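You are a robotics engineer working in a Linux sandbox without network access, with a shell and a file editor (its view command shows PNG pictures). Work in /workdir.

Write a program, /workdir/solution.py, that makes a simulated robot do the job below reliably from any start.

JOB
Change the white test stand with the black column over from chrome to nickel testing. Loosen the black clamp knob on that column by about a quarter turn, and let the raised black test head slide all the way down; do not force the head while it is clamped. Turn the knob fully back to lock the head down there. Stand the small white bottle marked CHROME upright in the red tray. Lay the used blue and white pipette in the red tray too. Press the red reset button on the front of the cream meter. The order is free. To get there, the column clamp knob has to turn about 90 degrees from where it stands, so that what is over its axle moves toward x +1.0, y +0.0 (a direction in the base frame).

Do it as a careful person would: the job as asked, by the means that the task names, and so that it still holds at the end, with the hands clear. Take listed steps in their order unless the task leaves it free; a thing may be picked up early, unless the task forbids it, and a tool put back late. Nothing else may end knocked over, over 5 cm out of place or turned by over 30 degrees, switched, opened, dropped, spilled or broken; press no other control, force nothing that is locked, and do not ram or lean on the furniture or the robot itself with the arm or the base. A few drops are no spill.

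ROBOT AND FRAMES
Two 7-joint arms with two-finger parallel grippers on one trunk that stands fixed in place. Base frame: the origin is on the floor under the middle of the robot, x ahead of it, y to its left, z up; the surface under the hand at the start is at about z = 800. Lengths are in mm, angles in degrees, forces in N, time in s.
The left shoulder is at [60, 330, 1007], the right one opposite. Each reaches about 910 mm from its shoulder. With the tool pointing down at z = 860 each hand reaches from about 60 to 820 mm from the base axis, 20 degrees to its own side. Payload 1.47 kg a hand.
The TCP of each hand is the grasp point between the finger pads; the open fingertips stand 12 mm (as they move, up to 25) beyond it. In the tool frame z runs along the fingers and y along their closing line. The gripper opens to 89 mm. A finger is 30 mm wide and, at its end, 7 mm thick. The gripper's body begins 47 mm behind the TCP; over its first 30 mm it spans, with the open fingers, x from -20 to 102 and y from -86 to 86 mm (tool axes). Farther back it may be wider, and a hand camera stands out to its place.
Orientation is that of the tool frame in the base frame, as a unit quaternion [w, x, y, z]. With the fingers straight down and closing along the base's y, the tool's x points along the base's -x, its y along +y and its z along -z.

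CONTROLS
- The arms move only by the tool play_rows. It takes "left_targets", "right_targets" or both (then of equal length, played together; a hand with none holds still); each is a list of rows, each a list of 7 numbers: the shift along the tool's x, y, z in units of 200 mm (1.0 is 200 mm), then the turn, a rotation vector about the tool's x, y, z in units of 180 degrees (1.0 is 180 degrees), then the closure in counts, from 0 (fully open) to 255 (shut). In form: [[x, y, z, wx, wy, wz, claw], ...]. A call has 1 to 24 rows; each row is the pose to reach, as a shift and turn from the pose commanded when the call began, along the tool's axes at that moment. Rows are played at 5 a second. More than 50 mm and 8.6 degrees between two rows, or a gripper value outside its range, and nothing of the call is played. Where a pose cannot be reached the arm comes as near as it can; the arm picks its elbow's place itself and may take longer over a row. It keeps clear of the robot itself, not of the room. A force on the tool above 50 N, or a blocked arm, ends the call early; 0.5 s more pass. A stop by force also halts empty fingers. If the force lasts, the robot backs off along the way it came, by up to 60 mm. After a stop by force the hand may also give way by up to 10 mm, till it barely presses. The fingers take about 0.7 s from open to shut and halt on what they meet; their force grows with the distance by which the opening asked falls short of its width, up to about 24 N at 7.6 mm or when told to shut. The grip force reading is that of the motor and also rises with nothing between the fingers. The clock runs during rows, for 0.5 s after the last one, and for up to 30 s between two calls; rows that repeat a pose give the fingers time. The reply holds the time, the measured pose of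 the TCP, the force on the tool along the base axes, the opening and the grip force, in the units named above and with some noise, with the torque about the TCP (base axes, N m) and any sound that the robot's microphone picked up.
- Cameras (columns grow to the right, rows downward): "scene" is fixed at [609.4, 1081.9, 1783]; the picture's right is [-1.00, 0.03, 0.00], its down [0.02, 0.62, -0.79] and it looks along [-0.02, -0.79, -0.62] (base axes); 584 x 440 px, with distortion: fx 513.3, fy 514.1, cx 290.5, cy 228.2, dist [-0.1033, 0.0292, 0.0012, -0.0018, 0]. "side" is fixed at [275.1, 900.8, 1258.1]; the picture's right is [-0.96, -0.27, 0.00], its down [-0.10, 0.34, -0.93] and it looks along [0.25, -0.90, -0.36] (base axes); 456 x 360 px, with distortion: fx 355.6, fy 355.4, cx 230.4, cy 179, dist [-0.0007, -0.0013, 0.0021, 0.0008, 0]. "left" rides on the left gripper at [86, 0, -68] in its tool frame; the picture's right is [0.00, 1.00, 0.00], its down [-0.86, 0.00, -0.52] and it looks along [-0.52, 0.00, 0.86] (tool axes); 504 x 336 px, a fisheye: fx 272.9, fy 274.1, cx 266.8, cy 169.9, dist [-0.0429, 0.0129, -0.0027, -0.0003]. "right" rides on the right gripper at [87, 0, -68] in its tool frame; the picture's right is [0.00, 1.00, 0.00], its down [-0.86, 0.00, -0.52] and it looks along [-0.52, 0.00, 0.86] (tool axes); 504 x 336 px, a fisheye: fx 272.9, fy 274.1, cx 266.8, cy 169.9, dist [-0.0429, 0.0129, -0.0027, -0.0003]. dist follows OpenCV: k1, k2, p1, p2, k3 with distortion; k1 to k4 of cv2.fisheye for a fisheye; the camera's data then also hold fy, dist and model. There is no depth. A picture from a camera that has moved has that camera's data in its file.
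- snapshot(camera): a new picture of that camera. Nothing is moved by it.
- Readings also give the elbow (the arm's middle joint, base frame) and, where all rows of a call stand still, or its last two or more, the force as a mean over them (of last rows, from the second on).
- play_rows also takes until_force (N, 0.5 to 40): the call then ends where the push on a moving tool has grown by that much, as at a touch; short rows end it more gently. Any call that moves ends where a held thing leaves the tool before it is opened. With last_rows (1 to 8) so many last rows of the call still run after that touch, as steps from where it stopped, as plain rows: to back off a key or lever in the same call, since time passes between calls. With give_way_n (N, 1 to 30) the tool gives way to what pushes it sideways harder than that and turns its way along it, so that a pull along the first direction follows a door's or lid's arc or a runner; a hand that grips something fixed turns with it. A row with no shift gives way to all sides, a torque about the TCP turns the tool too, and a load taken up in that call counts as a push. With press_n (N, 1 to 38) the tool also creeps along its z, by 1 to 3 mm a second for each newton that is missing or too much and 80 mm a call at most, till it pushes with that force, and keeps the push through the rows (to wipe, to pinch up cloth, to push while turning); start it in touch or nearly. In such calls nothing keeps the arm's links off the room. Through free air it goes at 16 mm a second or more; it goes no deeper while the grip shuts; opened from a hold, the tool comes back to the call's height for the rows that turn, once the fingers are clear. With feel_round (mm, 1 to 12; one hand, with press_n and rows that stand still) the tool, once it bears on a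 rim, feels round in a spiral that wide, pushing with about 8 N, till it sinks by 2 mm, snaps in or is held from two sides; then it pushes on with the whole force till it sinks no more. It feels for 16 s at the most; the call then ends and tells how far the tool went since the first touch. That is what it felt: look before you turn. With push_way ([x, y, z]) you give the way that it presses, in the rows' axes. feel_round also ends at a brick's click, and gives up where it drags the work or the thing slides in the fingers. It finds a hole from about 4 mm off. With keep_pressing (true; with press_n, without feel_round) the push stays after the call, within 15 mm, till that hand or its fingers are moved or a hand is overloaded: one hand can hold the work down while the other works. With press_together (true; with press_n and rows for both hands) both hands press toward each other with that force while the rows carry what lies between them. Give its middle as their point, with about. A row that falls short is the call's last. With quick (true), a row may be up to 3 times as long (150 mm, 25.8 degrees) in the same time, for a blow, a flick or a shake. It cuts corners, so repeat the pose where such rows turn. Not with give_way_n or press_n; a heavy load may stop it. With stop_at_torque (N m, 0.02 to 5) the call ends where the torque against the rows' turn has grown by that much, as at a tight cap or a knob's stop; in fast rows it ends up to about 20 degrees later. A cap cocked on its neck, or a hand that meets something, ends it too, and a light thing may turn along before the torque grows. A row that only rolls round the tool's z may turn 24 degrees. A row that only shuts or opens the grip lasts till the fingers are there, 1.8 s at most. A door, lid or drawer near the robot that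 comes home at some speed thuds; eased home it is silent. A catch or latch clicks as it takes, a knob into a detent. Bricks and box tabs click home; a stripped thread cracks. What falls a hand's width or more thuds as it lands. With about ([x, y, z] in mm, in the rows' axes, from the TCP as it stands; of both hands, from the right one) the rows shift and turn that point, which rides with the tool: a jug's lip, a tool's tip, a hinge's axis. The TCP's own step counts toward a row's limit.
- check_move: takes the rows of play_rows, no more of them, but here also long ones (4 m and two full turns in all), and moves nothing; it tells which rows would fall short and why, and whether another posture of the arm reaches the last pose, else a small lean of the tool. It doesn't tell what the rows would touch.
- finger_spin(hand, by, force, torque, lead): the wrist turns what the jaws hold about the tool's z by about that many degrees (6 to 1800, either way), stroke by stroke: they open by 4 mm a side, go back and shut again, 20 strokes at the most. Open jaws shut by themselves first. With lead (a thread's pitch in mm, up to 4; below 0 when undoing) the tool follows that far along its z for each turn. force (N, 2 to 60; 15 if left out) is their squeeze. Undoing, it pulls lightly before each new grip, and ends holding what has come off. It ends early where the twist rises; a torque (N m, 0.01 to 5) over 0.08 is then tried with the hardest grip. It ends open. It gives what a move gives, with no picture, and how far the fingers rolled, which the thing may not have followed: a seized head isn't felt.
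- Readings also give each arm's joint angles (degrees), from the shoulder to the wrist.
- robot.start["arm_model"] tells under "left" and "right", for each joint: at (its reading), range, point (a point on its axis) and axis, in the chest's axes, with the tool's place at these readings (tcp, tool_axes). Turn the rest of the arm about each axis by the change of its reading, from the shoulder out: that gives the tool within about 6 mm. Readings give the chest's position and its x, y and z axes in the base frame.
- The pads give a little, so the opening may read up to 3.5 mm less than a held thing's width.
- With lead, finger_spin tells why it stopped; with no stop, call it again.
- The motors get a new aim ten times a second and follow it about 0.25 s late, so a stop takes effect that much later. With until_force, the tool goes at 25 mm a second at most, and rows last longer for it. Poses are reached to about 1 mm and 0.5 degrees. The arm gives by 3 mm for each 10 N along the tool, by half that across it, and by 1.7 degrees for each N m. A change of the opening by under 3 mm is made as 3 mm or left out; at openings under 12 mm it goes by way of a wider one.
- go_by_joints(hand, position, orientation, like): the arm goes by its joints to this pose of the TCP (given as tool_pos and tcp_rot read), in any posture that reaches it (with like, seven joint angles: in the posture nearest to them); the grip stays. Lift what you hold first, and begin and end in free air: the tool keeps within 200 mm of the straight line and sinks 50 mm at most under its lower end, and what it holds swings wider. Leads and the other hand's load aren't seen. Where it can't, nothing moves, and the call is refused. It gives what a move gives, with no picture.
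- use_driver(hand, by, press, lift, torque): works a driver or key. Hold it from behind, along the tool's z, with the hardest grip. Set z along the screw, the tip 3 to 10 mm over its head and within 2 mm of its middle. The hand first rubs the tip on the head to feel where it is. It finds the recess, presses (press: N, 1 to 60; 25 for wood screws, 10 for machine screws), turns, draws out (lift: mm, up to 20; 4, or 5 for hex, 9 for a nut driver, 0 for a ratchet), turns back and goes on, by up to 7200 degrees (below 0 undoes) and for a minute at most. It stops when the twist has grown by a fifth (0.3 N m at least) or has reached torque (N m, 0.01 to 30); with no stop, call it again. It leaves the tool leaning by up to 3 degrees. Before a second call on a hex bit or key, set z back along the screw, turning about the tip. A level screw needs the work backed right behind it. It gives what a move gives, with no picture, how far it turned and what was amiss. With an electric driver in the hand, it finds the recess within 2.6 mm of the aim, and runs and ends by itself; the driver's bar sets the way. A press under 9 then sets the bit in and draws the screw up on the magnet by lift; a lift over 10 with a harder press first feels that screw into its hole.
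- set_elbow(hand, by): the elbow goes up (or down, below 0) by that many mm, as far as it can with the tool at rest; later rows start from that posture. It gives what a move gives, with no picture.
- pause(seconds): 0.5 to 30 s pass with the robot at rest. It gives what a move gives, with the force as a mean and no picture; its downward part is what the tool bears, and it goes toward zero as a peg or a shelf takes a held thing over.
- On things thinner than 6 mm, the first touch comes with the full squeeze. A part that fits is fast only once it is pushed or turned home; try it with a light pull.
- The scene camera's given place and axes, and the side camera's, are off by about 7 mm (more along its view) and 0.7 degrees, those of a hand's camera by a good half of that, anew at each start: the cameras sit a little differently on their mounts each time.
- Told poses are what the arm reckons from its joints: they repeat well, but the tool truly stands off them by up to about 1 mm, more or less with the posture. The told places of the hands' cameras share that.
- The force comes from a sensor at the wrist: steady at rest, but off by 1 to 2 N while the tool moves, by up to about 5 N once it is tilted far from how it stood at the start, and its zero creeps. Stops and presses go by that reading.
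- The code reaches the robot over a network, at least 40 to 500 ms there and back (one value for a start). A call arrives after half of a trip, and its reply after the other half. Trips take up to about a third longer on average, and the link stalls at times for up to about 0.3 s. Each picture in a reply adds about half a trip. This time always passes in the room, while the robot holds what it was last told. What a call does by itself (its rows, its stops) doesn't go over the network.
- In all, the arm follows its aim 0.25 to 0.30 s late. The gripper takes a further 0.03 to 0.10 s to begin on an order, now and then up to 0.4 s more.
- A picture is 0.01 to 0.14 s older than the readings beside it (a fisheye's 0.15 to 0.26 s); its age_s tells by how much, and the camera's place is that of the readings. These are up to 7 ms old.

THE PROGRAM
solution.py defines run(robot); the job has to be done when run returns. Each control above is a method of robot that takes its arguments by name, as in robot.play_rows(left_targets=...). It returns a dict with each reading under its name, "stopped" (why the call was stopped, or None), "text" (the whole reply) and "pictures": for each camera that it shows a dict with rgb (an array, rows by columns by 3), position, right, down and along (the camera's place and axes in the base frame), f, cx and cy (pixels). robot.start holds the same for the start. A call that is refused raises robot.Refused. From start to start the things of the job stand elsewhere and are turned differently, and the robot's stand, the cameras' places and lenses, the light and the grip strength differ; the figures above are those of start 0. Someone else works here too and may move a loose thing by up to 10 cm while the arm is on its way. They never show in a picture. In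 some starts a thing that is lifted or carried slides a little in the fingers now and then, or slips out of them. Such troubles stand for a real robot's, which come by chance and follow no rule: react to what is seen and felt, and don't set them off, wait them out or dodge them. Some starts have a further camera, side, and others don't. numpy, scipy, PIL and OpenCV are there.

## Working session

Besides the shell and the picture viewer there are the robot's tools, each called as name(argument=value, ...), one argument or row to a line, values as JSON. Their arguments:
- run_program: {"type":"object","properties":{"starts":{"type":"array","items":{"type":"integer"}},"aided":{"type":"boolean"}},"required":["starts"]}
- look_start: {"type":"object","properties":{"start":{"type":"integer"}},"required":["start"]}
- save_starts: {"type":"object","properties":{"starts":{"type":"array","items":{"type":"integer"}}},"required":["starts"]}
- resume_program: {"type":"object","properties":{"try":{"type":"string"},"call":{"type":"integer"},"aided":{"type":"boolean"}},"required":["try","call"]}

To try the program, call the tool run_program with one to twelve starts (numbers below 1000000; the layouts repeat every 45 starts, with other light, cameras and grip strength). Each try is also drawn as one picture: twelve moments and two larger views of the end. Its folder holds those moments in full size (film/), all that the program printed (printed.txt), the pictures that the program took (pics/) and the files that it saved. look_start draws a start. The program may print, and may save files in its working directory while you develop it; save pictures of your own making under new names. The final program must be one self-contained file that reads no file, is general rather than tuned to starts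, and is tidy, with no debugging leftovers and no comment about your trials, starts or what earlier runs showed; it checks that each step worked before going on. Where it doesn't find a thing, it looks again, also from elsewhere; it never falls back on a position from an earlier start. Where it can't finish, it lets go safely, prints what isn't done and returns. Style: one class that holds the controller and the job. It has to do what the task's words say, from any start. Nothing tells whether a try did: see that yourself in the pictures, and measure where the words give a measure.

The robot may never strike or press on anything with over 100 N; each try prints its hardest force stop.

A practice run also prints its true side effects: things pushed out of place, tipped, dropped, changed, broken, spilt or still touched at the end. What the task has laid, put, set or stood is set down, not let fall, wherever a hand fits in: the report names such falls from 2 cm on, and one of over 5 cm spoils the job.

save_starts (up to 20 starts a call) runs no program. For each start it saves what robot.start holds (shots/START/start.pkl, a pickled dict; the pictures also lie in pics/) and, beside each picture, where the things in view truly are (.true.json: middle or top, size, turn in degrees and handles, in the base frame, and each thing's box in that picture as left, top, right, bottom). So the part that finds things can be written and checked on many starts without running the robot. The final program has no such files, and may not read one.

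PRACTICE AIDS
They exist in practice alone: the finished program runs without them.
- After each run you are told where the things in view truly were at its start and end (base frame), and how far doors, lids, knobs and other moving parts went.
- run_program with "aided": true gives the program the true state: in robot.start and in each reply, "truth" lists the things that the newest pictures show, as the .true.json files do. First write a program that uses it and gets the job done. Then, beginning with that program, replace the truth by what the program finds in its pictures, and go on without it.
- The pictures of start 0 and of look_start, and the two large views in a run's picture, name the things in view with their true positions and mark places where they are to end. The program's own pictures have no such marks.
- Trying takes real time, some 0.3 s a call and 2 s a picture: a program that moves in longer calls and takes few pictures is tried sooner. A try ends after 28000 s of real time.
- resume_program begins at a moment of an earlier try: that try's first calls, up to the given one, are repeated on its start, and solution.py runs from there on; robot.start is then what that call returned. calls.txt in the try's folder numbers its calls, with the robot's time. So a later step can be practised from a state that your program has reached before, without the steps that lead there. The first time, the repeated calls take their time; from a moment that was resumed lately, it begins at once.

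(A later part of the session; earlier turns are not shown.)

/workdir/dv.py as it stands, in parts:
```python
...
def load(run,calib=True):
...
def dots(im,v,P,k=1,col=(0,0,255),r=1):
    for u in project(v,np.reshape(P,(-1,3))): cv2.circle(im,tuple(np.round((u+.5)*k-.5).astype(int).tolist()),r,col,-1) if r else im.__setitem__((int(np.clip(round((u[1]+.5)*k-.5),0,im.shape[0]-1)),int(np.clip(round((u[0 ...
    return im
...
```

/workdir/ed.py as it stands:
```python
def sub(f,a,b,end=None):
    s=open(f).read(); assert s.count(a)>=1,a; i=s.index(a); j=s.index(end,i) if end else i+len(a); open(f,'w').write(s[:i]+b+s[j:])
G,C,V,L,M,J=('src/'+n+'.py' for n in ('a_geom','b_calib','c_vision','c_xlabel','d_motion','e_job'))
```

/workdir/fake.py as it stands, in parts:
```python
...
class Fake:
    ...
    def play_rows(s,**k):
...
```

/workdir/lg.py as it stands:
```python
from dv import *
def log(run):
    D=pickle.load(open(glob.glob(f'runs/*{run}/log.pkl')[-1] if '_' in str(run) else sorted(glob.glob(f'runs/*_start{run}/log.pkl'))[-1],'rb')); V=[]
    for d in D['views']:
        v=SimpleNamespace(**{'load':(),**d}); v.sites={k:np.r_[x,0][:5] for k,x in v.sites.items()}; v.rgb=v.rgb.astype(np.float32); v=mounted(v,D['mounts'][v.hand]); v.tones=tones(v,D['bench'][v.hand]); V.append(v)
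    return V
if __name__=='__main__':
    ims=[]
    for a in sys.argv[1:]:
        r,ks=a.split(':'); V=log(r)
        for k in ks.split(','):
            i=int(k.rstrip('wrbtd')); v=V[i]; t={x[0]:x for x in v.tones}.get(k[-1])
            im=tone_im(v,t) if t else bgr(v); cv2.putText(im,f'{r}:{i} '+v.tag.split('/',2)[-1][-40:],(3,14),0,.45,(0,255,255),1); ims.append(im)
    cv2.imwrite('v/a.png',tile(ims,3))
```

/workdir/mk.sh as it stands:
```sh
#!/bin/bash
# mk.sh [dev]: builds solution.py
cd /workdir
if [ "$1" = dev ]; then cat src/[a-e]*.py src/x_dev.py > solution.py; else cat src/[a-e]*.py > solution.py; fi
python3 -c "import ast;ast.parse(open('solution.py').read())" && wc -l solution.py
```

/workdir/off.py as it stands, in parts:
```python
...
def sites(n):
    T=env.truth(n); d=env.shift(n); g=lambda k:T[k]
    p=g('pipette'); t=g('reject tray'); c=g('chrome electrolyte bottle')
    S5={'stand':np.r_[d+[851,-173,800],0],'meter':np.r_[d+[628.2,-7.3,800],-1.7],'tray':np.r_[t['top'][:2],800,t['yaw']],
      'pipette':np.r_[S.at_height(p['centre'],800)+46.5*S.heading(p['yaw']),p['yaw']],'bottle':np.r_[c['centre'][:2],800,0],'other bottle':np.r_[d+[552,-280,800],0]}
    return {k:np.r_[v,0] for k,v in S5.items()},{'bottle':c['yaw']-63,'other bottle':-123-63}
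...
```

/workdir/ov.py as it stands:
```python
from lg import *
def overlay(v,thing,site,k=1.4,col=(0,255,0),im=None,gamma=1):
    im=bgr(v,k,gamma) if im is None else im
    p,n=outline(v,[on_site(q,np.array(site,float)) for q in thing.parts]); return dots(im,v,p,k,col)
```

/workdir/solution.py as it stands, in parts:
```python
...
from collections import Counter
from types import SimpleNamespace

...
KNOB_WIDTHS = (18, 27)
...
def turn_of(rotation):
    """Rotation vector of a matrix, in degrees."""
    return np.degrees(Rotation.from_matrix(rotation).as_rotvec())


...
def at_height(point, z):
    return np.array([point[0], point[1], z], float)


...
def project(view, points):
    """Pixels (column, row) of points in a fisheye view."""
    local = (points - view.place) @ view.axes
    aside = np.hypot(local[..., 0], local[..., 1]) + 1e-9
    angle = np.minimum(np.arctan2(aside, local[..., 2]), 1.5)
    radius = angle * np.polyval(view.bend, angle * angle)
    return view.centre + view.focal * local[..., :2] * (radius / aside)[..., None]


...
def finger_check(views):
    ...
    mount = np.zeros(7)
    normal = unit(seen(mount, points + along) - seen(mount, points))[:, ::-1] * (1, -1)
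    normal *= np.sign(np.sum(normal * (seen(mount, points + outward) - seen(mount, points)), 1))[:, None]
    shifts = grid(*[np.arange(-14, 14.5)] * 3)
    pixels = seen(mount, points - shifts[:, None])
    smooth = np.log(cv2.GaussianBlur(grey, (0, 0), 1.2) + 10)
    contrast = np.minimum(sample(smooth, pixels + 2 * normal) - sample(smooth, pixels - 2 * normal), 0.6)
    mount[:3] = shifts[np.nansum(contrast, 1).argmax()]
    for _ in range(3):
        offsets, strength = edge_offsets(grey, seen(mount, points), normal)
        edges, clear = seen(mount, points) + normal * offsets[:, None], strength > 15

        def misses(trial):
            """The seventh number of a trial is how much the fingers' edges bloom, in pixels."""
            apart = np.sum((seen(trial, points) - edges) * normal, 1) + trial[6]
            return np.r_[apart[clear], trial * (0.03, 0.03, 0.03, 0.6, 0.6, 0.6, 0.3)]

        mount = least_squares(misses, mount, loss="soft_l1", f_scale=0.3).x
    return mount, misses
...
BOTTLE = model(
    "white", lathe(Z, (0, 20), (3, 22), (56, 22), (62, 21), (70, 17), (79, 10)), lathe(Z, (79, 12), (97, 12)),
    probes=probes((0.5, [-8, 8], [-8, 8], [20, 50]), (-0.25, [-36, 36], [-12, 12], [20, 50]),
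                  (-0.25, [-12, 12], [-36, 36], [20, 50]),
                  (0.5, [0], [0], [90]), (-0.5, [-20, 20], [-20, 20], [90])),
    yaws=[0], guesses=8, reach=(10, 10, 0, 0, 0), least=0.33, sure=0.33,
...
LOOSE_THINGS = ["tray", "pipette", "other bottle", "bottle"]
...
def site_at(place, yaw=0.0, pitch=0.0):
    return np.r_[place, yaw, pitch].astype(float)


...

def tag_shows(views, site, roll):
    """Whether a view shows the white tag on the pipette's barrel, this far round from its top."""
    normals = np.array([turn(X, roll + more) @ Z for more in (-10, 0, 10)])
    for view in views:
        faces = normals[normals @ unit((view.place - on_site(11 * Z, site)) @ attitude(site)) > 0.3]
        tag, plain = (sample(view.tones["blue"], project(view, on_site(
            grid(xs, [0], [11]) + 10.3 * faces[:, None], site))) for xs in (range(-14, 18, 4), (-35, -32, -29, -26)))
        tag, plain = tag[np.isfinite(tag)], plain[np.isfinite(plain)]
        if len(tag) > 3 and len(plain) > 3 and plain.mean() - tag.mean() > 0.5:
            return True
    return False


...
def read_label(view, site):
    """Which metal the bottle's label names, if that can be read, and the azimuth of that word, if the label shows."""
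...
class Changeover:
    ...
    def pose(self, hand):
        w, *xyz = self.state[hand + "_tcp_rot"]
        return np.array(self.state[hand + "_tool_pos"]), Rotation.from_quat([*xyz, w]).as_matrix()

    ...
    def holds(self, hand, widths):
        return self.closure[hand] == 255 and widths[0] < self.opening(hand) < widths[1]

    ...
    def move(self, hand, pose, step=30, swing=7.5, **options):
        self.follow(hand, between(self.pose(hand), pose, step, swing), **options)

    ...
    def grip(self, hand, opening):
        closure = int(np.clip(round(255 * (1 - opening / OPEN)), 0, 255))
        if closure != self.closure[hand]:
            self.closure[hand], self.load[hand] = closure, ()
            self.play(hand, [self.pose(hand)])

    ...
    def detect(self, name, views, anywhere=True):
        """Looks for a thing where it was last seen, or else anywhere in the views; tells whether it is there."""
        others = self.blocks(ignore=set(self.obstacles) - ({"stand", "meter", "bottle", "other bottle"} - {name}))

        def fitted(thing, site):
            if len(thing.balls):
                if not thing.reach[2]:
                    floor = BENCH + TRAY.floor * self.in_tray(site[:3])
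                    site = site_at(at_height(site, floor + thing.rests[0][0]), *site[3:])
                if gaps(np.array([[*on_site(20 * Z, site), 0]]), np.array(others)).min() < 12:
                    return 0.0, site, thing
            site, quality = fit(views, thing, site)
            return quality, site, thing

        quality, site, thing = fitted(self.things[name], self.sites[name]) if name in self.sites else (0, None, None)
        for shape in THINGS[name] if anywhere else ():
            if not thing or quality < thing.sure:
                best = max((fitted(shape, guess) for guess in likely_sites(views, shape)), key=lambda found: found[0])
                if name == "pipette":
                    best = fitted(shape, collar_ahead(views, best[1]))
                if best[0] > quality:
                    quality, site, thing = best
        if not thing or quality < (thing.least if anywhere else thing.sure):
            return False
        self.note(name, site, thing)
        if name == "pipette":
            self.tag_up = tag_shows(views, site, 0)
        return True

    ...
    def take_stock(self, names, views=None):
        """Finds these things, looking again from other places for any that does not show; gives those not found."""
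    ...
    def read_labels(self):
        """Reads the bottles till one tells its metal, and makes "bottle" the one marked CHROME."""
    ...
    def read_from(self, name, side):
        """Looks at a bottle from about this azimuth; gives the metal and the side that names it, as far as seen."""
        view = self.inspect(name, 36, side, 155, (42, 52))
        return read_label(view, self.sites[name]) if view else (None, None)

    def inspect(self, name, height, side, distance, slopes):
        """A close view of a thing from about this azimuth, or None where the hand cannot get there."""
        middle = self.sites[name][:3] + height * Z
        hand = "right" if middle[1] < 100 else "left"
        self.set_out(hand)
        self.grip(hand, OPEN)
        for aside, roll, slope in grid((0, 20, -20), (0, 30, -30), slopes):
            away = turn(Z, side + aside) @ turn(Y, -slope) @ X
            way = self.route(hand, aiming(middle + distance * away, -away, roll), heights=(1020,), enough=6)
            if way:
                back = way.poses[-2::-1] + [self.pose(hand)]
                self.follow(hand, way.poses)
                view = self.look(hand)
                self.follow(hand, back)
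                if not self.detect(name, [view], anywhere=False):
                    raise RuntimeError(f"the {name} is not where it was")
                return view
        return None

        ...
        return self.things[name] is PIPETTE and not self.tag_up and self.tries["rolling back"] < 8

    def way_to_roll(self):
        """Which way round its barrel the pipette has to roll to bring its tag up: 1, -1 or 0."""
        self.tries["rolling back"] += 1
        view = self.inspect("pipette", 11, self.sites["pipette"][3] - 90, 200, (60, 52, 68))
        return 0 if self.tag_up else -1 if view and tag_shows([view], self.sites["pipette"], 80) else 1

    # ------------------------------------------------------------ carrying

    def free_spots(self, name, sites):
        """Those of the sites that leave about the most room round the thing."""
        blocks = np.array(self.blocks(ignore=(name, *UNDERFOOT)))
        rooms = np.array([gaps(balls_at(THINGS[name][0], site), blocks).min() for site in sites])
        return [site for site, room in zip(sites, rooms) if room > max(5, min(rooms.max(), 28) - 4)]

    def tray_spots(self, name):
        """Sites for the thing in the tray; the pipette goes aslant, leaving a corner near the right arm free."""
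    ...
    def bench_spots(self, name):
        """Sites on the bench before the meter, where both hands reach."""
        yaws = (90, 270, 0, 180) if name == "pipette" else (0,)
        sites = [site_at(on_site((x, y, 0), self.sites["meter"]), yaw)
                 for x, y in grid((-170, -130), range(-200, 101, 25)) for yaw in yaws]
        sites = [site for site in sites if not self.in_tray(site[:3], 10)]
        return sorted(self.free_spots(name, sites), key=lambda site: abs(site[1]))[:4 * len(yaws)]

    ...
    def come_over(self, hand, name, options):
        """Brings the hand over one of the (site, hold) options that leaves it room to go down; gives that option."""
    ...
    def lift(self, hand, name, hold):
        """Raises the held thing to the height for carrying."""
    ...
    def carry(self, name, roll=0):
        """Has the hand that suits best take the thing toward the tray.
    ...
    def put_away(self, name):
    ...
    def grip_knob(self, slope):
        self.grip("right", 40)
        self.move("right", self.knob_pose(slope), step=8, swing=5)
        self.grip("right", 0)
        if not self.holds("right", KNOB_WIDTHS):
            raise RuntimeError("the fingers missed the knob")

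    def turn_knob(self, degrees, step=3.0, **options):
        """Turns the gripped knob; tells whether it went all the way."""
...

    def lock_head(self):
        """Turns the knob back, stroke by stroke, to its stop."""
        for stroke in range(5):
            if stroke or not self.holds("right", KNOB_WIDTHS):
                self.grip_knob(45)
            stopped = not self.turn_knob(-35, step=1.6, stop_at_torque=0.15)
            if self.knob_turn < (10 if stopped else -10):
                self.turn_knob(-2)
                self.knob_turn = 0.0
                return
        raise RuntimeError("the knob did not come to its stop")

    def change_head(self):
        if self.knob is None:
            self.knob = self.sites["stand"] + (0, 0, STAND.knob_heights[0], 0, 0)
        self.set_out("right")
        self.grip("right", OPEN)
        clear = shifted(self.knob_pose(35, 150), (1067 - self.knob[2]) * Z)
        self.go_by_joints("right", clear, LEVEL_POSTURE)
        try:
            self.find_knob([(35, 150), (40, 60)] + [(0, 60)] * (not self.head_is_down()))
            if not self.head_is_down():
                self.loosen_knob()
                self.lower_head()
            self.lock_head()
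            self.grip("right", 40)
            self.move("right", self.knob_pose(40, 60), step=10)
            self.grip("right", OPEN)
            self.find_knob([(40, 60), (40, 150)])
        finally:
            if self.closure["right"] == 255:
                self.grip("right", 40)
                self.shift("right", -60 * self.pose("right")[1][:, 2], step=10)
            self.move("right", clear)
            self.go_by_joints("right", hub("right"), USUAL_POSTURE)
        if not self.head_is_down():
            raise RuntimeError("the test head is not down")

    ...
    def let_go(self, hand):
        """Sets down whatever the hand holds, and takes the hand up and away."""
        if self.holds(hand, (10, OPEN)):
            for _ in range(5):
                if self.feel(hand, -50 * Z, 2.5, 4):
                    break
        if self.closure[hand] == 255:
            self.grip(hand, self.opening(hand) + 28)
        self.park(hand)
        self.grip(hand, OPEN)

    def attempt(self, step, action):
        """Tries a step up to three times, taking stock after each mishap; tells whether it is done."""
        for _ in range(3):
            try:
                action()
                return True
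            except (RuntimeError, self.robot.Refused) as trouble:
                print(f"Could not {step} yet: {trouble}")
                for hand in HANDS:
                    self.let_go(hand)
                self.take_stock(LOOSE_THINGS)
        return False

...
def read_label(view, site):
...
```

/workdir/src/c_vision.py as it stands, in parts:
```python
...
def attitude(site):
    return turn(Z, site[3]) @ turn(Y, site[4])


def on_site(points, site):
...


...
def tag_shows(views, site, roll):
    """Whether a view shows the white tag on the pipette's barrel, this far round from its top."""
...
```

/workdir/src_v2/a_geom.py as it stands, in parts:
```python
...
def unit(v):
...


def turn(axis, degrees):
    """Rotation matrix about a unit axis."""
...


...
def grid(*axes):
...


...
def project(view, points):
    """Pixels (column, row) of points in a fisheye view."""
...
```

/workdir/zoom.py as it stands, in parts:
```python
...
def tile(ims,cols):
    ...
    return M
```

View /workdir/v/a.png

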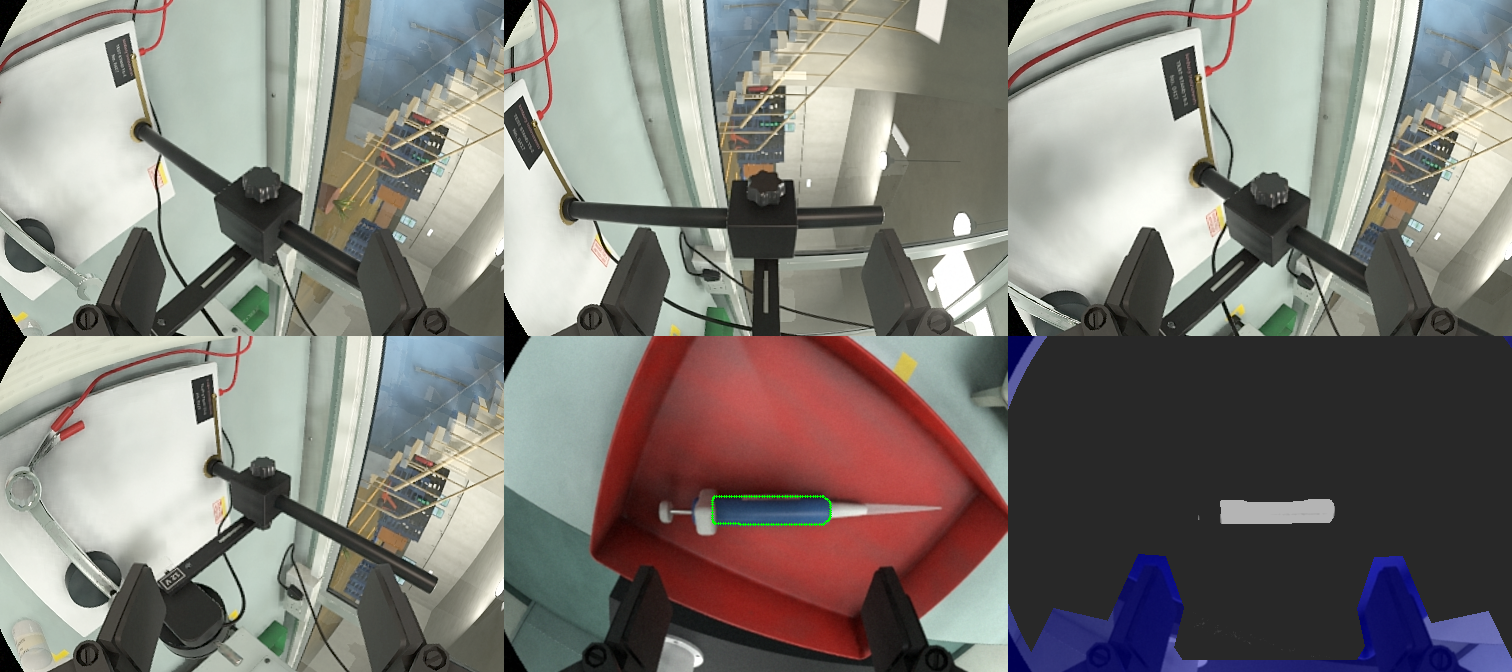

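```bash
cd /workdir && for r in 019_start65 019_start62; do grep -A60 'change_head/find_knob' runs/$r/events.txt | grep 'play' | sed -n 3,24p | sed 's/  */ /g; s/play //' | cut -d' ' -f4- | cut -c1-200 | sed 's/\[[^]]*\] F/F/'; echo; done; grep -h 'turn_knob.*stopped' runs/019_start65/events.txt | cut -c100-300
```

```text
grip r 1 F [-9.5 2.9 2.8] w 40.5 
follow r 1 F [-9.3 2.3 3. ] w 40.5 
follow r 7 F [-9.3 3.1 2.7] w 40.5 
grip r 1 F [-9.2 3.1 3.2] w 23.2 
turn_knob r 15 F [-3.6 1.6 1. ] w 23.2 
grip r 1 F [-4.1 1.5 0.7] w 40.5 k45 M-0.37 
follow r 9 F [-9.8 2.6 2.3] w 40.5 k45 M0.31 
grip r 1 F [-9.2 2.8 2.9] w 22.4 k45 M0.30 
turn_knob r 15 F [-5.3 1.8 -3.4] w 22.4 k45 M-0.33 
feel r 15 F [-5.3 1.9 -2.8] w 22.4 k90 M-0.33 
feel r 17 F [-5. 1.5 -3. ] w 22.4 k90 M-0.33 
feel r 22 F [-3.7 1.8 0.4] w 22.4 k90 M-0.33 stopped in row 19 (right hand): the force on the tool changed by as much as was asked; the commanded pose now 
follow r 1 F [-4.1 1.8 1. ] w 22.4 k90 M-0.30 
follow r 1 F [-3.8 1.4 2.8] w 22.4 k90 M-0.30 
turn_knob r 22 F [-8.5 2.5 5.3] w 22.4 k90 M0.14 
grip r 1 F [-7.9 2.5 2.1] w 40.0 k55 M0.10 
follow r 8 F [-3.7 1.4 0.9] w 40.0 k55 M-0.30 
grip r 1 F [-1.4 1.4 3.2] w 22.7 k55 M-0.33 
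turn_knob r 22 F [-7.5 2.8 5.2] w 22.7 k55 M0.14 
grip r 1 F [-7.9 2.9 2.1] w 40.0 k20 M0.09 
follow r 7 F [-3.5 1.4 0.6] w 40.0 k20 M-0.30 
grip r 1 F [-3.4 1.4 1.1] w 23.2 k20 M-0.37 

grip r 1 F [-1.5 -1.2 2.5] w 40.0 
follow r 1 F [-1.4 -1. 2.4] w 40.0 
follow r 7 F [-1.3 -1.1 2.7] w 40.0 
grip r 1 F [-1.3 -0.9 2.5] w 23.2 
turn_knob r 15 F [ 1.3 -1.7 3.8] w 23.2 
grip r 1 F [ 0.2 -1. 0.1] w 40.3 k45 M0.06 
follow r 9 F [-1.4 -1. 2.5] w 40.3 k45 M0.42 
grip r 1 F [-1.1 -0.8 3.7] w 22.3 k45 M0.43 
turn_knob r 15 F [-0.8 1.3 -3.8] w 22.3 k45 M0.12 
feel r 15 F [ 1.9 1.9 -3.7] w 22.3 k90 M0.05 
feel r 17 F [ 1.6 1.7 -3.4] w 22.3 k90 M0.09 
feel r 22 F [-0.3 0.5 0.7] w 22.3 k90 M0.09 stopped in row 23 (right hand): the force on the tool changed by as much as was asked; the commanded pose now 
turn_knob r 22 F [-0.7 -1.1 1.1] w 22.3 k90 M0.20 stopped in row 18 (right hand): the torque grew by the amount asked; the commanded pose is now the measured on 
grip r 1 F [-0.6 -1.3 1.5] w 40.0 k63 M0.23 
follow r 6 F [ 0. -0.9 0.2] w 40.0 k63 M0.07 
grip r 1 F [-0.2 -1.1 0.1] w 22.9 k63 M0.05 
turn_knob r 22 F [-1.4 -0.8 1.3] w 22.9 k63 M0.20 stopped in row 17 (right hand): the torque grew by the amount asked; the commanded pose is now the measured on 
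grip r 1 F [-0.6 -1.2 1.1] w 40.0 k38 M0.18 
follow r 5 F [-0.1 -1.1 0.2] w 40.0 k38 M0.07 
grip r 1 F [-0.7 -1.2 0.1] w 23.2 k38 M0.08 
turn_knob r 22 F [-1.6 -1.1 1.3] w 23.2 k38 M0.22 stopped in row 16 (right hand): the torque grew by the amount asked; the commanded pose is now the measured on 
grip r 1 F [-0.7 -1.3 1.3] w 40.3 k15 M0.19 

 in row 16 (right hand): the torque grew by the amount asked; the commanded pose is now the measured on 
```

```bash
cd /workdir && export OMP_NUM_THREADS=1 OPENBLAS_NUM_THREADS=1 && cat > t4.py <<'E'
from ov import *
ims=[]
for n in (61,62,64):
    for i,v in enumerate(log(n)):
        if 'way_to_roll' in v.tag and (n!=61 or i==15):
            s=v.sites['pipette']; c=project(v,on_site(11*Z,s)).astype(int); im=bgr(v,4,.6)
            for r,col in ((0,(0,255,0)),(60,(0,255,255)),(80,(0,0,255))): dots(im,v,on_site(grid([-30,0,30],[0],[11])+10.3*turn(X,r)@Z,s),4,col,2)
            ims.append(im[4*c[1]-120:4*c[1]+120,4*c[0]-360:4*c[0]+360])
            d=unit((v.place-on_site(11*Z,s))@attitude(s)); print(n,i,np.degrees(np.arctan2(-d[1],d[2])).round(),[tag_shows([v],s,r) for r in (0,60,70,80,90)])
cv2.imwrite('v/a.png',tile(ims,2))
E
python3 t4.py; grep -h ROLL runs/020_start62/events.txt
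```

```text
61 15 31.0 [False, False, True, True, False]
62 20 31.0 [False, False, False, False, False]
62 27 29.0 [False, False, False, False, False]
64 15 29.0 [False, False, False, False, False]
 198.8  15.2 ROLL 1
 258.1  16.2 ROLL 1
```

View /workdir/v/a.png

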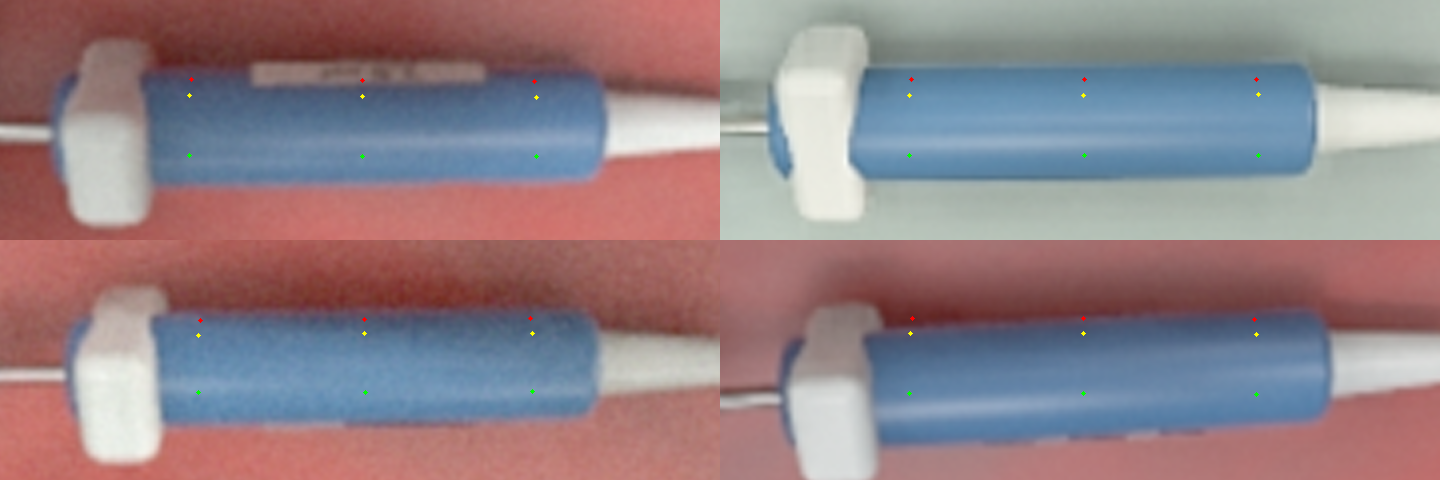

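```bash
cd /workdir && export OMP_NUM_THREADS=1 OPENBLAS_NUM_THREADS=1 && python3 - <<'E'
from ed import *
sub(V,'def tag_shows','''def tag_shows(views, site, rolls):
    """Whether a view shows the white tag on the pipette's barrel, at one of these angles round from its top."""
    for view, roll in product(views, rolls):
        normals = np.array([turn(X, roll + more) @ Z for more in (-7, 0, 7)])
''','        faces = normals')
sub(G,"from types import","from itertools import product\nfrom types import")
sub(J,"tag_shows(views, site, 0)","tag_shows(views, site, (-10, 0, 10))")
sub(J,'''        return read_label(view, self.sites[name]) if view else (None, None)''','''        if view and not self.detect(name, [view], anywhere=False):
            raise RuntimeError(f"the {name} is not where it was")
        return read_label(view, self.sites[name]) if view else (None, None)''')
sub(J,'''                if not self.detect(name, [view], anywhere=False):
                    raise RuntimeError(f"the {name} is not where it was")
                return view''','''                return view''')
sub(J,'''        view = self.inspect("pipette", 11,''','''        site = self.sites["pipette"]
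        view = self.inspect("pipette", 11, site[3] - 90, 200, (52, 60, 68))
        self.tag_up = view and tag_shows([view], site, (-10, 0, 10))
        return 0 if self.tag_up else -1 if view and tag_shows([view], site, range(50, 101, 10)) else 1

''','    # ------------------------------------------------------------ carrying')
sub(J,'''    def lock_head''','''    def lock_head(self):
        """Turns the knob back, stroke by stroke, and feels for its stop over the last few degrees."""
        for stroke in range(8):
            if stroke or not self.holds("right", KNOB_WIDTHS):
                self.grip_knob(45)
            if self.knob_turn > 8:
                self.turn_knob(max(6 - self.knob_turn, -35), stop_at_torque=0.7)
            elif not self.turn_knob(-10, step=0.8, stop_at_torque=0.15) or self.knob_turn < -12:
                self.turn_knob(-2)
                self.knob_turn = 0.0
                return
        raise RuntimeError("the knob did not come to its stop")

''','    def change_head')
sub(J,"        for _ in range(3):\n            try:\n                action()","        for _ in range(5):\n            try:\n                action()")
sub(J,"up to three times","up to five times")
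E
cat > stage_drop.py <<'E'
def stage(c):
    c.put_away('pipette'); c.read_labels()
    seed = int(abs(c.sites['bottle'][0]) * 1000) % 997; rng = np.random.default_rng(seed)
    def put(hand, name, hold):
        c.lift(hand, name, hold); start = c.pose(hand); n = rng.uniform(0.15, 1)
        calls = []; c.follow = lambda h, p, **k: calls.append(p)
        c.come_over(hand, name, [(s + (0, 0, 0, y, 0), hold) for s in c.tray_spots(name) + c.bench_spots(name) for y in BOTTLE.free_yaws]); del c.follow
        poses = calls[0][:max(2, min(20, int(n * len(calls[0]))))]; place, rotation = start
        rows = [np.r_[rotation.T @ (p - place) / 200, turn_of(rotation.T @ r) / 180].tolist() + [255 if i < len(poses) - 2 else 60] for i, (p, r) in enumerate(poses)]
        c.state = c.robot.play_rows(**{hand + '_targets': rows + rows[-1:] * 3}); c.closure[hand], c.load[hand] = 60, ()
        print('dropped at', c.pose(hand)[0]); c.let_go(hand); c.take_stock(LOOSE_THINGS); print('found', c.sites['bottle'], c.things['bottle'] is BOTTLE)
    c.put = put; c.carry('bottle'); del c.put
E
./mk.sh dev && cat stage_drop.py >> solution.py
```

```text
1451 solution.py
```

run_program(
  starts=[62,64,66],
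  aided=true,
)

```text
start 62: the program ran to its end; ended at 422 s after 193 calls; force stops 0; side effects: none; picture: runs/021_start62/film.png
truly, at the start (base frame, mm): column clamp knob middle [801.0, -174.0, 1007.0], turned to 0.0 degrees (shut 0.0, open 180.0); test head middle [720.0, -237.0, 1019.0], slid to 90.0 (shut 0.0, open 100.0); chrome electrolyte bottle middle [370.0, -289.0, 847.0], turned 129.0 degrees; reject tray top [415.0, 190.0, 804.0], turned -90.0 degrees; pipette middle [399.0, -144.0, 810.0], turned -133.0 degrees; bottle cap middle [370.0, -289.0, 888.0], turned 129.0 degrees; bottle cap middle [502.0, -280.0, 888.0], turned -123.0 degrees; test cell middle [663.0, -254.0, 971.0], slid to -2.0 (shut -2.0, open 4.0); pipette plunger middle [315.0, -234.0, 811.0], slid to -0.0 (shut 0.0, open 15.0)
truly, at the end (base frame, mm): column clamp knob middle [801.0, -174.0, 913.0], turned to 0.0 degrees (shut 0.0, open 180.0); test head middle [720.0, -237.0, 925.0], slid to -4.0 (shut 0.0, open 100.0); chrome electrolyte bottle middle [383.0, 109.0, 851.0], turned -170.0 degrees; reject tray top [415.0, 190.0, 804.0], turned -90.0 degrees; pipette middle [423.0, 176.0, 815.0], turned 122.0 degrees; pipette plunger middle [358.0, 282.0, 815.0], slid to -0.0 (shut 0.0, open 15.0); anvil middle [428.0, -750.0, 1129.0], slid to -0.0 (shut -30.0, open 35.0); bottle cap middle [502.0, -280.0, 888.0], turned -123.0 degrees; bottle cap middle [383.0, 109.0, 892.0], turned -170.0 degrees
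truly, parts that move: column clamp knob turns from 0 (shut) to 180 (open) degrees: 0 at the start, 0 to 90.4 on the way, 0 at the end; test head slides from 0 (shut) to 100 (open) mm: 90 at the start, -4.1 to 90 on the way, -4 at the end; test cell slides from -2 (shut) to 4 (open) mm: -2 at the start, -2 to 4 on the way, 4 at the end; pipette plunger slides from 0 (shut) to 15 (open) mm: -0 at the start, -0 to -0 on the way, -0 at the end; balance knob turns from -120 (shut) to 120 (open) degrees: 0 at the start, 0 to 0 on the way, 0 at the end; anvil slides from -30 (shut) to 35 (open) mm: -0 at the start, -0 to -0 on the way, -0 at the end; end point knob turns from -60 (shut) to 60 (open) degrees: 0 at the start, 0 to 0 on the way, 0 at the end; left tilt foot turns from 0 (shut) to 95 (open) degrees: -0 at the start, -0 to -0 on the way, -0 at the end
dropped at [ 371.7 -232.8  941.2]
found [ 369.  -290.1  800.     0.     0. ] True
The changeover is done.

start 64: the program ran to its end; ended at 441 s after 184 calls; force stops 0; side effects: none; picture: runs/021_start64/film.png
truly, at the start (base frame, mm): column clamp knob middle [801.0, -124.0, 1007.0], turned to 0.0 degrees (shut 0.0, open 180.0); test head middle [720.0, -187.0, 1019.0], slid to 90.0 (shut 0.0, open 100.0); chrome electrolyte bottle middle [365.0, -443.0, 847.0], turned 66.0 degrees; reject tray top [399.0, 305.0, 804.0], turned -101.0 degrees; pipette middle [332.0, -44.0, 810.0], turned 94.0 degrees; bottle cap middle [502.0, -230.0, 888.0], turned -123.0 degrees; pipette plunger middle [322.0, 80.0, 811.0], slid to -0.0 (shut 0.0, open 15.0); end point knob middle [575.0, 81.0, 863.0], turned to 0.0 degrees (shut -60.0, open 60.0); balance knob middle [574.0, 17.0,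 865.0], turned to 0.0 degrees (shut -120.0, open 120.0); bottle cap middle [365.0, -443.0, 888.0], turned 66.0 degrees; nickel electrolyte bottle middle [502.0, -230.0, 847.0], turned -123.0 degrees; test cell middle [663.0, -204.0, 971.0], slid to -2.0 (shut -2.0, open 4.0); water beaker middle [490.0, -334.0, 831.0], turned -138.0 degrees; reject tray middle [399.0, 305.0, 830.0], turned -101.0 degrees; right tilt foot middle [577.0, 7.0, 819.0], turned to -0.0 degrees (shut 0.0, open 95.0); waste beaker middle [485.0, -396.0, 831.0], turned -140.0 degrees
truly, at the end (base frame, mm): column clamp knob middle [801.0, -124.0, 913.0], turned to 0.0 degrees (shut 0.0, open 180.0); test head middle [720.0, -187.0, 925.0], slid to -3.9 (shut 0.0, open 100.0); chrome electrolyte bottle middle [352.0, 232.0, 851.0], turned 104.0 degrees; reject tray top [399.0, 305.0, 804.0], turned -101.0 degrees; pipette middle [403.0, 290.0, 815.0], turned 110.0 degrees; reset button middle [574.0, 43.0, 860.0], slid to -0.0 (shut 0.0, open 2.0); bottle cap middle [352.0, 232.0, 892.0], turned 104.0 degrees; pipette plunger middle [361.0, 406.0, 815.0], slid to -0.0 (shut 0.0, open 15.0); anvil middle [428.0, -700.0, 1129.0], slid to -0.0 (shut -30.0, open 35.0); diamond indenter middle [428.0, -700.0, 1256.0], slid to -0.0 (shut 0.0, open 5.0); reject tray middle [399.0, 305.0, 830.0], turned -101.0 degrees; handwheel middle [424.0, -700.0, 1009.0], turned to -0.0 degrees (shut -1350.0, open 1560.0)
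truly, parts that move: column clamp knob turns from 0 (shut) to 180 (open) degrees: 0 at the start, 0 to 90 on the way, 0 at the end; test head slides from 0 (shut) to 100 (open) mm: 90 at the start, -4.2 to 90 on the way, -3.9 at the end; pipette plunger slides from 0 (shut) to 15 (open) mm: -0 at the start, -0 to -0 on the way, -0 at the end; end point knob turns from -60 (shut) to 60 (open) degrees: 0 at the start, 0 to 0 on the way, 0 at the end; balance knob turns from -120 (shut) to 120 (open) degrees: 0 at the start, 0 to 0 on the way, 0 at the end; test cell slides from -2 (shut) to 4 (open) mm: -2 at the start, -2 to 4 on the way, 3.9 at the end; right tilt foot turns from 0 (shut) to 95 (open) degrees: -0 at the start, -0 to -0 on the way, -0 at the end; anvil slides from -30 (shut) to 35 (open) mm: -0 at the start, -0 to -0 on the way, -0 at the end
dropped at [ 362.  -180.   942.3]
found [ 362.5 -218.9  800.     0.     0. ] True
The changeover is done.

start 66: the program ran to its end; ended at 544 s after 221 calls; force stops 0; side effects: none; picture: runs/021_start66/film.png
truly, at the start (base frame, mm): column clamp knob middle [751.0, -124.0, 1007.0], turned to 0.0 degrees (shut 0.0, open 180.0); test head middle [670.0, -186.0, 1019.0], slid to 90.0 (shut 0.0, open 100.0); chrome electrolyte bottle middle [297.0, -213.0, 847.0], turned 3.0 degrees; reject tray top [365.0, 240.0, 804.0], turned -90.0 degrees; pipette middle [371.0, -34.0, 810.0], turned -112.0 degrees; bottle cap middle [297.0, -213.0, 888.0], turned 3.0 degrees; bottle cap middle [452.0, -230.0, 888.0], turned -123.0 degrees; test cell middle [613.0, -204.0, 971.0], slid to -2.0 (shut -2.0, open 4.0); end point knob middle [525.0, 82.0, 863.0], turned to 0.0 degrees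 (shut -60.0, open 60.0); balance knob middle [524.0, 17.0, 865.0], turned to 0.0 degrees (shut -120.0, open 120.0); nickel electrolyte bottle middle [452.0, -230.0, 847.0], turned -123.0 degrees; pipette plunger middle [324.0, -149.0, 811.0], slid to -0.0 (shut 0.0, open 15.0); reject tray middle [365.0, 240.0, 830.0], turned -90.0 degrees; spanner middle [582.0, -179.0, 856.0], turned -82.0 degrees; rubber pad middle [575.0, -188.0, 845.0], turned -90.0 degrees; right tilt foot middle [527.0, 7.0, 819.0], turned to -0.0 degrees (shut 0.0, open 95.0)
truly, at the end (base frame, mm): column clamp knob middle [752.0, -124.0, 913.0], turned to 0.0 degrees (shut 0.0, open 180.0); test head middle [671.0, -186.0, 925.0], slid to -3.7 (shut 0.0, open 100.0); chrome electrolyte bottle middle [334.0, 161.0, 851.0], turned 1.0 degrees; reject tray top [365.0, 240.0, 804.0], turned -90.0 degrees; pipette middle [373.0, 228.0, 814.0], turned 122.0 degrees; reset button middle [524.0, 43.0, 860.0], slid to -0.0 (shut 0.0, open 2.0); anvil middle [378.0, -700.0, 1129.0], slid to -0.0 (shut -30.0, open 35.0); pipette plunger middle [307.0, 333.0, 815.0], slid to -0.0 (shut 0.0, open 15.0); diamond indenter middle [378.0, -700.0, 1256.0], slid to -0.0 (shut 0.0, open 5.0); bottle cap middle [334.0, 161.0, 892.0], turned 1.0 degrees; handwheel middle [374.0, -700.0, 1009.0], turned to -0.0 degrees (shut -1350.0, open 1560.0); waste beaker middle [435.0, -396.0, 831.0], turned -140.0 degrees; bottle cap middle [452.0, -230.0, 888.0], turned -123.0 degrees; reject tray middle [365.0, 240.0, 830.0], turned -90.0 degrees; water beaker middle [440.0, -333.0, 831.0], turned -138.0 degrees
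truly, parts that move: column clamp knob turns from 0 (shut) to 180 (open) degrees: 0 at the start, 0 to 90.5 on the way, 0 at the end; test head slides from 0 (shut) to 100 (open) mm: 90 at the start, -4.1 to 90 on the way, -3.7 at the end; test cell slides from -2 (shut) to 4 (open) mm: -2 at the start, -2 to 4 on the way, 3.7 at the end; end point knob turns from -60 (shut) to 60 (open) degrees: 0 at the start, 0 to 0 on the way, 0 at the end; balance knob turns from -120 (shut) to 120 (open) degrees: 0 at the start, 0 to 0 on the way, 0 at the end; pipette plunger slides from 0 (shut) to 15 (open) mm: -0 at the start, -0 to -0 on the way, -0 at the end; right tilt foot turns from 0 (shut) to 95 (open) degrees: -0 at the start, -0 to -0 on the way, -0 at the end; left tilt foot turns from 0 (shut) to 95 (open) degrees: -0 at the start, -0 to -0 on the way, -0 at the end
dropped at [ 304.6 -187.4  940.1]
found [ 296.  -212.8  800.     0.     0. ] True
The changeover is done.
```

```bash
cd /workdir && cat > stage_rim.py <<'E'
def stage(c):
    c.put_away('pipette'); c.read_labels()
    inside = 9 if c.sites['bottle'][1] < -400 else -9
    def put(hand, name, hold):
        c.lift(hand, name, hold); tray = c.sites['tray']
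        spot = min((site_at(on_site((s * (132 - inside), y, 0), tray)) for s in (1, -1) for y in (25, -25)), key=lambda s: s[1] + .3 * s[0])
        c.move(hand, (at_height(spot, c.pose(hand)[0][2]), c.pose(hand)[1])); c.grip(hand, 80)
        c.let_go(hand); print('missing', c.take_stock(LOOSE_THINGS), c.sites['bottle'], c.things['bottle'] is BOTTLE)
    c.put = put; c.carry('bottle'); del c.put
    c.press_reset = c.change_head = lambda: None
E
./mk.sh dev && cat stage_rim.py >> solution.py
```

```text
1451 solution.py
```

run_program(
  starts=[62,64],
  aided=true,
)

```text
start 62: the program ran to its end; ended at 446 s after 202 calls; force stops 0; side effects: none; picture: runs/022_start62/film.png
truly, at the start (base frame, mm): column clamp knob middle [801.0, -174.0, 1007.0], turned to 0.0 degrees (shut 0.0, open 180.0); test head middle [720.0, -237.0, 1019.0], slid to 90.0 (shut 0.0, open 100.0); chrome electrolyte bottle middle [370.0, -289.0, 847.0], turned 129.0 degrees; reject tray top [415.0, 190.0, 804.0], turned -90.0 degrees; pipette middle [399.0, -144.0, 810.0], turned -133.0 degrees; bottle cap middle [370.0, -289.0, 888.0], turned 129.0 degrees; bottle cap middle [502.0, -280.0, 888.0], turned -123.0 degrees; test cell middle [663.0, -254.0, 971.0], slid to -2.0 (shut -2.0, open 4.0); pipette plunger middle [315.0, -234.0, 811.0], slid to -0.0 (shut 0.0, open 15.0)
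truly, at the end (base frame, mm): column clamp knob middle [802.0, -174.0, 913.0], turned to 0.0 degrees (shut 0.0, open 180.0); test head middle [721.0, -237.0, 925.0], slid to -3.8 (shut 0.0, open 100.0); chrome electrolyte bottle middle [368.0, 120.0, 851.0], turned -126.0 degrees; reject tray top [415.0, 190.0, 804.0], turned -90.0 degrees; pipette middle [424.0, 176.0, 815.0], turned 122.0 degrees; reset button middle [574.0, -7.0, 860.0], slid to -0.0 (shut 0.0, open 2.0); pipette plunger middle [358.0, 281.0, 815.0], slid to -0.0 (shut 0.0, open 15.0); bottle cap middle [368.0, 120.0, 892.0], turned -126.0 degrees; anvil middle [428.0, -750.0, 1129.0], slid to -0.0 (shut -30.0, open 35.0); bottle cap middle [502.0, -280.0, 888.0], turned -123.0 degrees
truly, parts that move: column clamp knob turns from 0 (shut) to 180 (open) degrees: 0 at the start, 0 to 90.8 on the way, 0 at the end; test head slides from 0 (shut) to 100 (open) mm: 90 at the start, -4 to 90 on the way, -3.8 at the end; test cell slides from -2 (shut) to 4 (open) mm: -2 at the start, -2 to 3.9 on the way, 3.7 at the end; pipette plunger slides from 0 (shut) to 15 (open) mm: -0 at the start, -0 to -0 on the way, -0 at the end; balance knob turns from -120 (shut) to 120 (open) degrees: 0 at the start, 0 to 0 on the way, 0 at the end; anvil slides from -30 (shut) to 35 (open) mm: -0 at the start, -0 to -0 on the way, -0 at the end; end point knob turns from -60 (shut) to 60 (open) degrees: 0 at the start, 0 to 0 on the way, 0 at the end; left tilt foot turns from 0 (shut) to 95 (open) degrees: -0 at the start, -0 to -0 on the way, -0 at the end
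missing [] [386.5  12.8 822.  268.8  90. ] False
The changeover is done.

start 64: the program ran to its end; ended at 107 s after 42 calls; force stops 0; side effects: none; picture: runs/022_start64/film.png
truly, at the start (base frame, mm): column clamp knob middle [801.0, -124.0, 1007.0], turned to 0.0 degrees (shut 0.0, open 180.0); test head middle [720.0, -187.0, 1019.0], slid to 90.0 (shut 0.0, open 100.0); chrome electrolyte bottle middle [365.0, -443.0, 847.0], turned 66.0 degrees; reject tray top [399.0, 305.0, 804.0], turned -101.0 degrees; pipette middle [332.0, -44.0, 810.0], turned 94.0 degrees; bottle cap middle [502.0, -230.0, 888.0], turned -123.0 degrees; pipette plunger middle [322.0, 80.0, 811.0], slid to -0.0 (shut 0.0, open 15.0); end point knob middle [575.0, 81.0, 863.0], turned to 0.0 degrees (shut -60.0, open 60.0); balance knob middle [574.0, 17.0, 865.0], turned to 0.0 degrees (shut -120.0, open 120.0); bottle cap middle [365.0, -443.0, 888.0], turned 66.0 degrees; nickel electrolyte bottle middle [502.0, -230.0, 847.0], turned -123.0 degrees; test cell middle [663.0, -204.0, 971.0], slid to -2.0 (shut -2.0, open 4.0); water beaker middle [490.0, -334.0, 831.0], turned -138.0 degrees; reject tray middle [399.0, 305.0, 830.0], turned -101.0 degrees; right tilt foot middle [577.0, 7.0, 819.0], turned to -0.0 degrees (shut 0.0, open 95.0); waste beaker middle [485.0, -396.0, 831.0], turned -140.0 degrees
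truly, at the end (base frame, mm): column clamp knob middle [801.0, -124.0, 1007.0], turned to 0.0 degrees (shut 0.0, open 180.0); test head middle [720.0, -187.0, 1019.0], slid to 90.0 (shut 0.0, open 100.0); chrome electrolyte bottle middle [365.0, -443.0, 847.0], turned 66.0 degrees; reject tray top [399.0, 305.0, 804.0], turned -101.0 degrees; pipette middle [321.0, -53.0, 811.0], turned 90.0 degrees; pipette plunger middle [321.0, 71.0, 811.0], slid to -0.0 (shut 0.0, open 15.0); balance knob middle [574.0, 17.0, 865.0], turned to 0.0 degrees (shut -120.0, open 120.0); right tilt foot middle [577.0, 7.0, 819.0], turned to -0.0 degrees (shut 0.0, open 95.0); end point knob middle [575.0, 81.0, 863.0], turned to 0.0 degrees (shut -60.0, open 60.0); list key middle [585.0, 113.0, 879.0], slid to -0.0 (shut 0.0, open 2.0); mode key middle [583.0, 113.0, 857.0], slid to -0.0 (shut 0.0, open 2.0); start key middle [583.0, 131.0, 857.0], slid to -0.0 (shut 0.0, open 2.0); bottle cap middle [502.0, -230.0, 888.0], turned -123.0 degrees; nickel electrolyte bottle middle [502.0, -230.0, 847.0], turned -123.0 degrees; stop key middle [587.0, 150.0, 879.0], slid to -0.0 (shut 0.0, open 2.0); save key middle [584.0, 150.0, 857.0], slid to -0.0 (shut 0.0, open 2.0)
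truly, parts that move: column clamp knob turns from 0 (shut) to 180 (open) degrees: 0 at the start, 0 to 0 on the way, 0 at the end; test head slides from 0 (shut) to 100 (open) mm: 90 at the start, 90 to 90 on the way, 90 at the end; pipette plunger slides from 0 (shut) to 15 (open) mm: -0 at the start, -0 to -0 on the way, -0 at the end; end point knob turns from -60 (shut) to 60 (open) degrees: 0 at the start, 0 to 0 on the way, 0 at the end; balance knob turns from -120 (shut) to 120 (open) degrees: 0 at the start, 0 to 0 on the way, 0 at the end; test cell slides from -2 (shut) to 4 (open) mm: -2 at the start, -2 to -2 on the way, -2 at the end; right tilt foot turns from 0 (shut) to 95 (open) degrees: -0 at the start, -0 to -0 on the way, -0 at the end; anvil slides from -30 (shut) to 35 (open) mm: -0 at the start, -0 to -0 on the way, -0 at the end
Giving up: the pipette slipped out of the fingers
Not done: lay the pipette in the tray; stand the chrome bottle in the tray; press the reset button; lower the test head and lock it
```

```bash
cd /workdir && sed -i "s/c.put_away('pipette'); c.read/c.attempt('p', lambda: c.put_away('pipette')); c.read/; s/    c.press_reset = c.change_head = lambda: None/    Changeover.press_reset = Changeover.change_head = lambda s: None/" stage_rim.py && ./mk.sh dev && cat stage_rim.py >> solution.py
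```

```text
1451 solution.py
```

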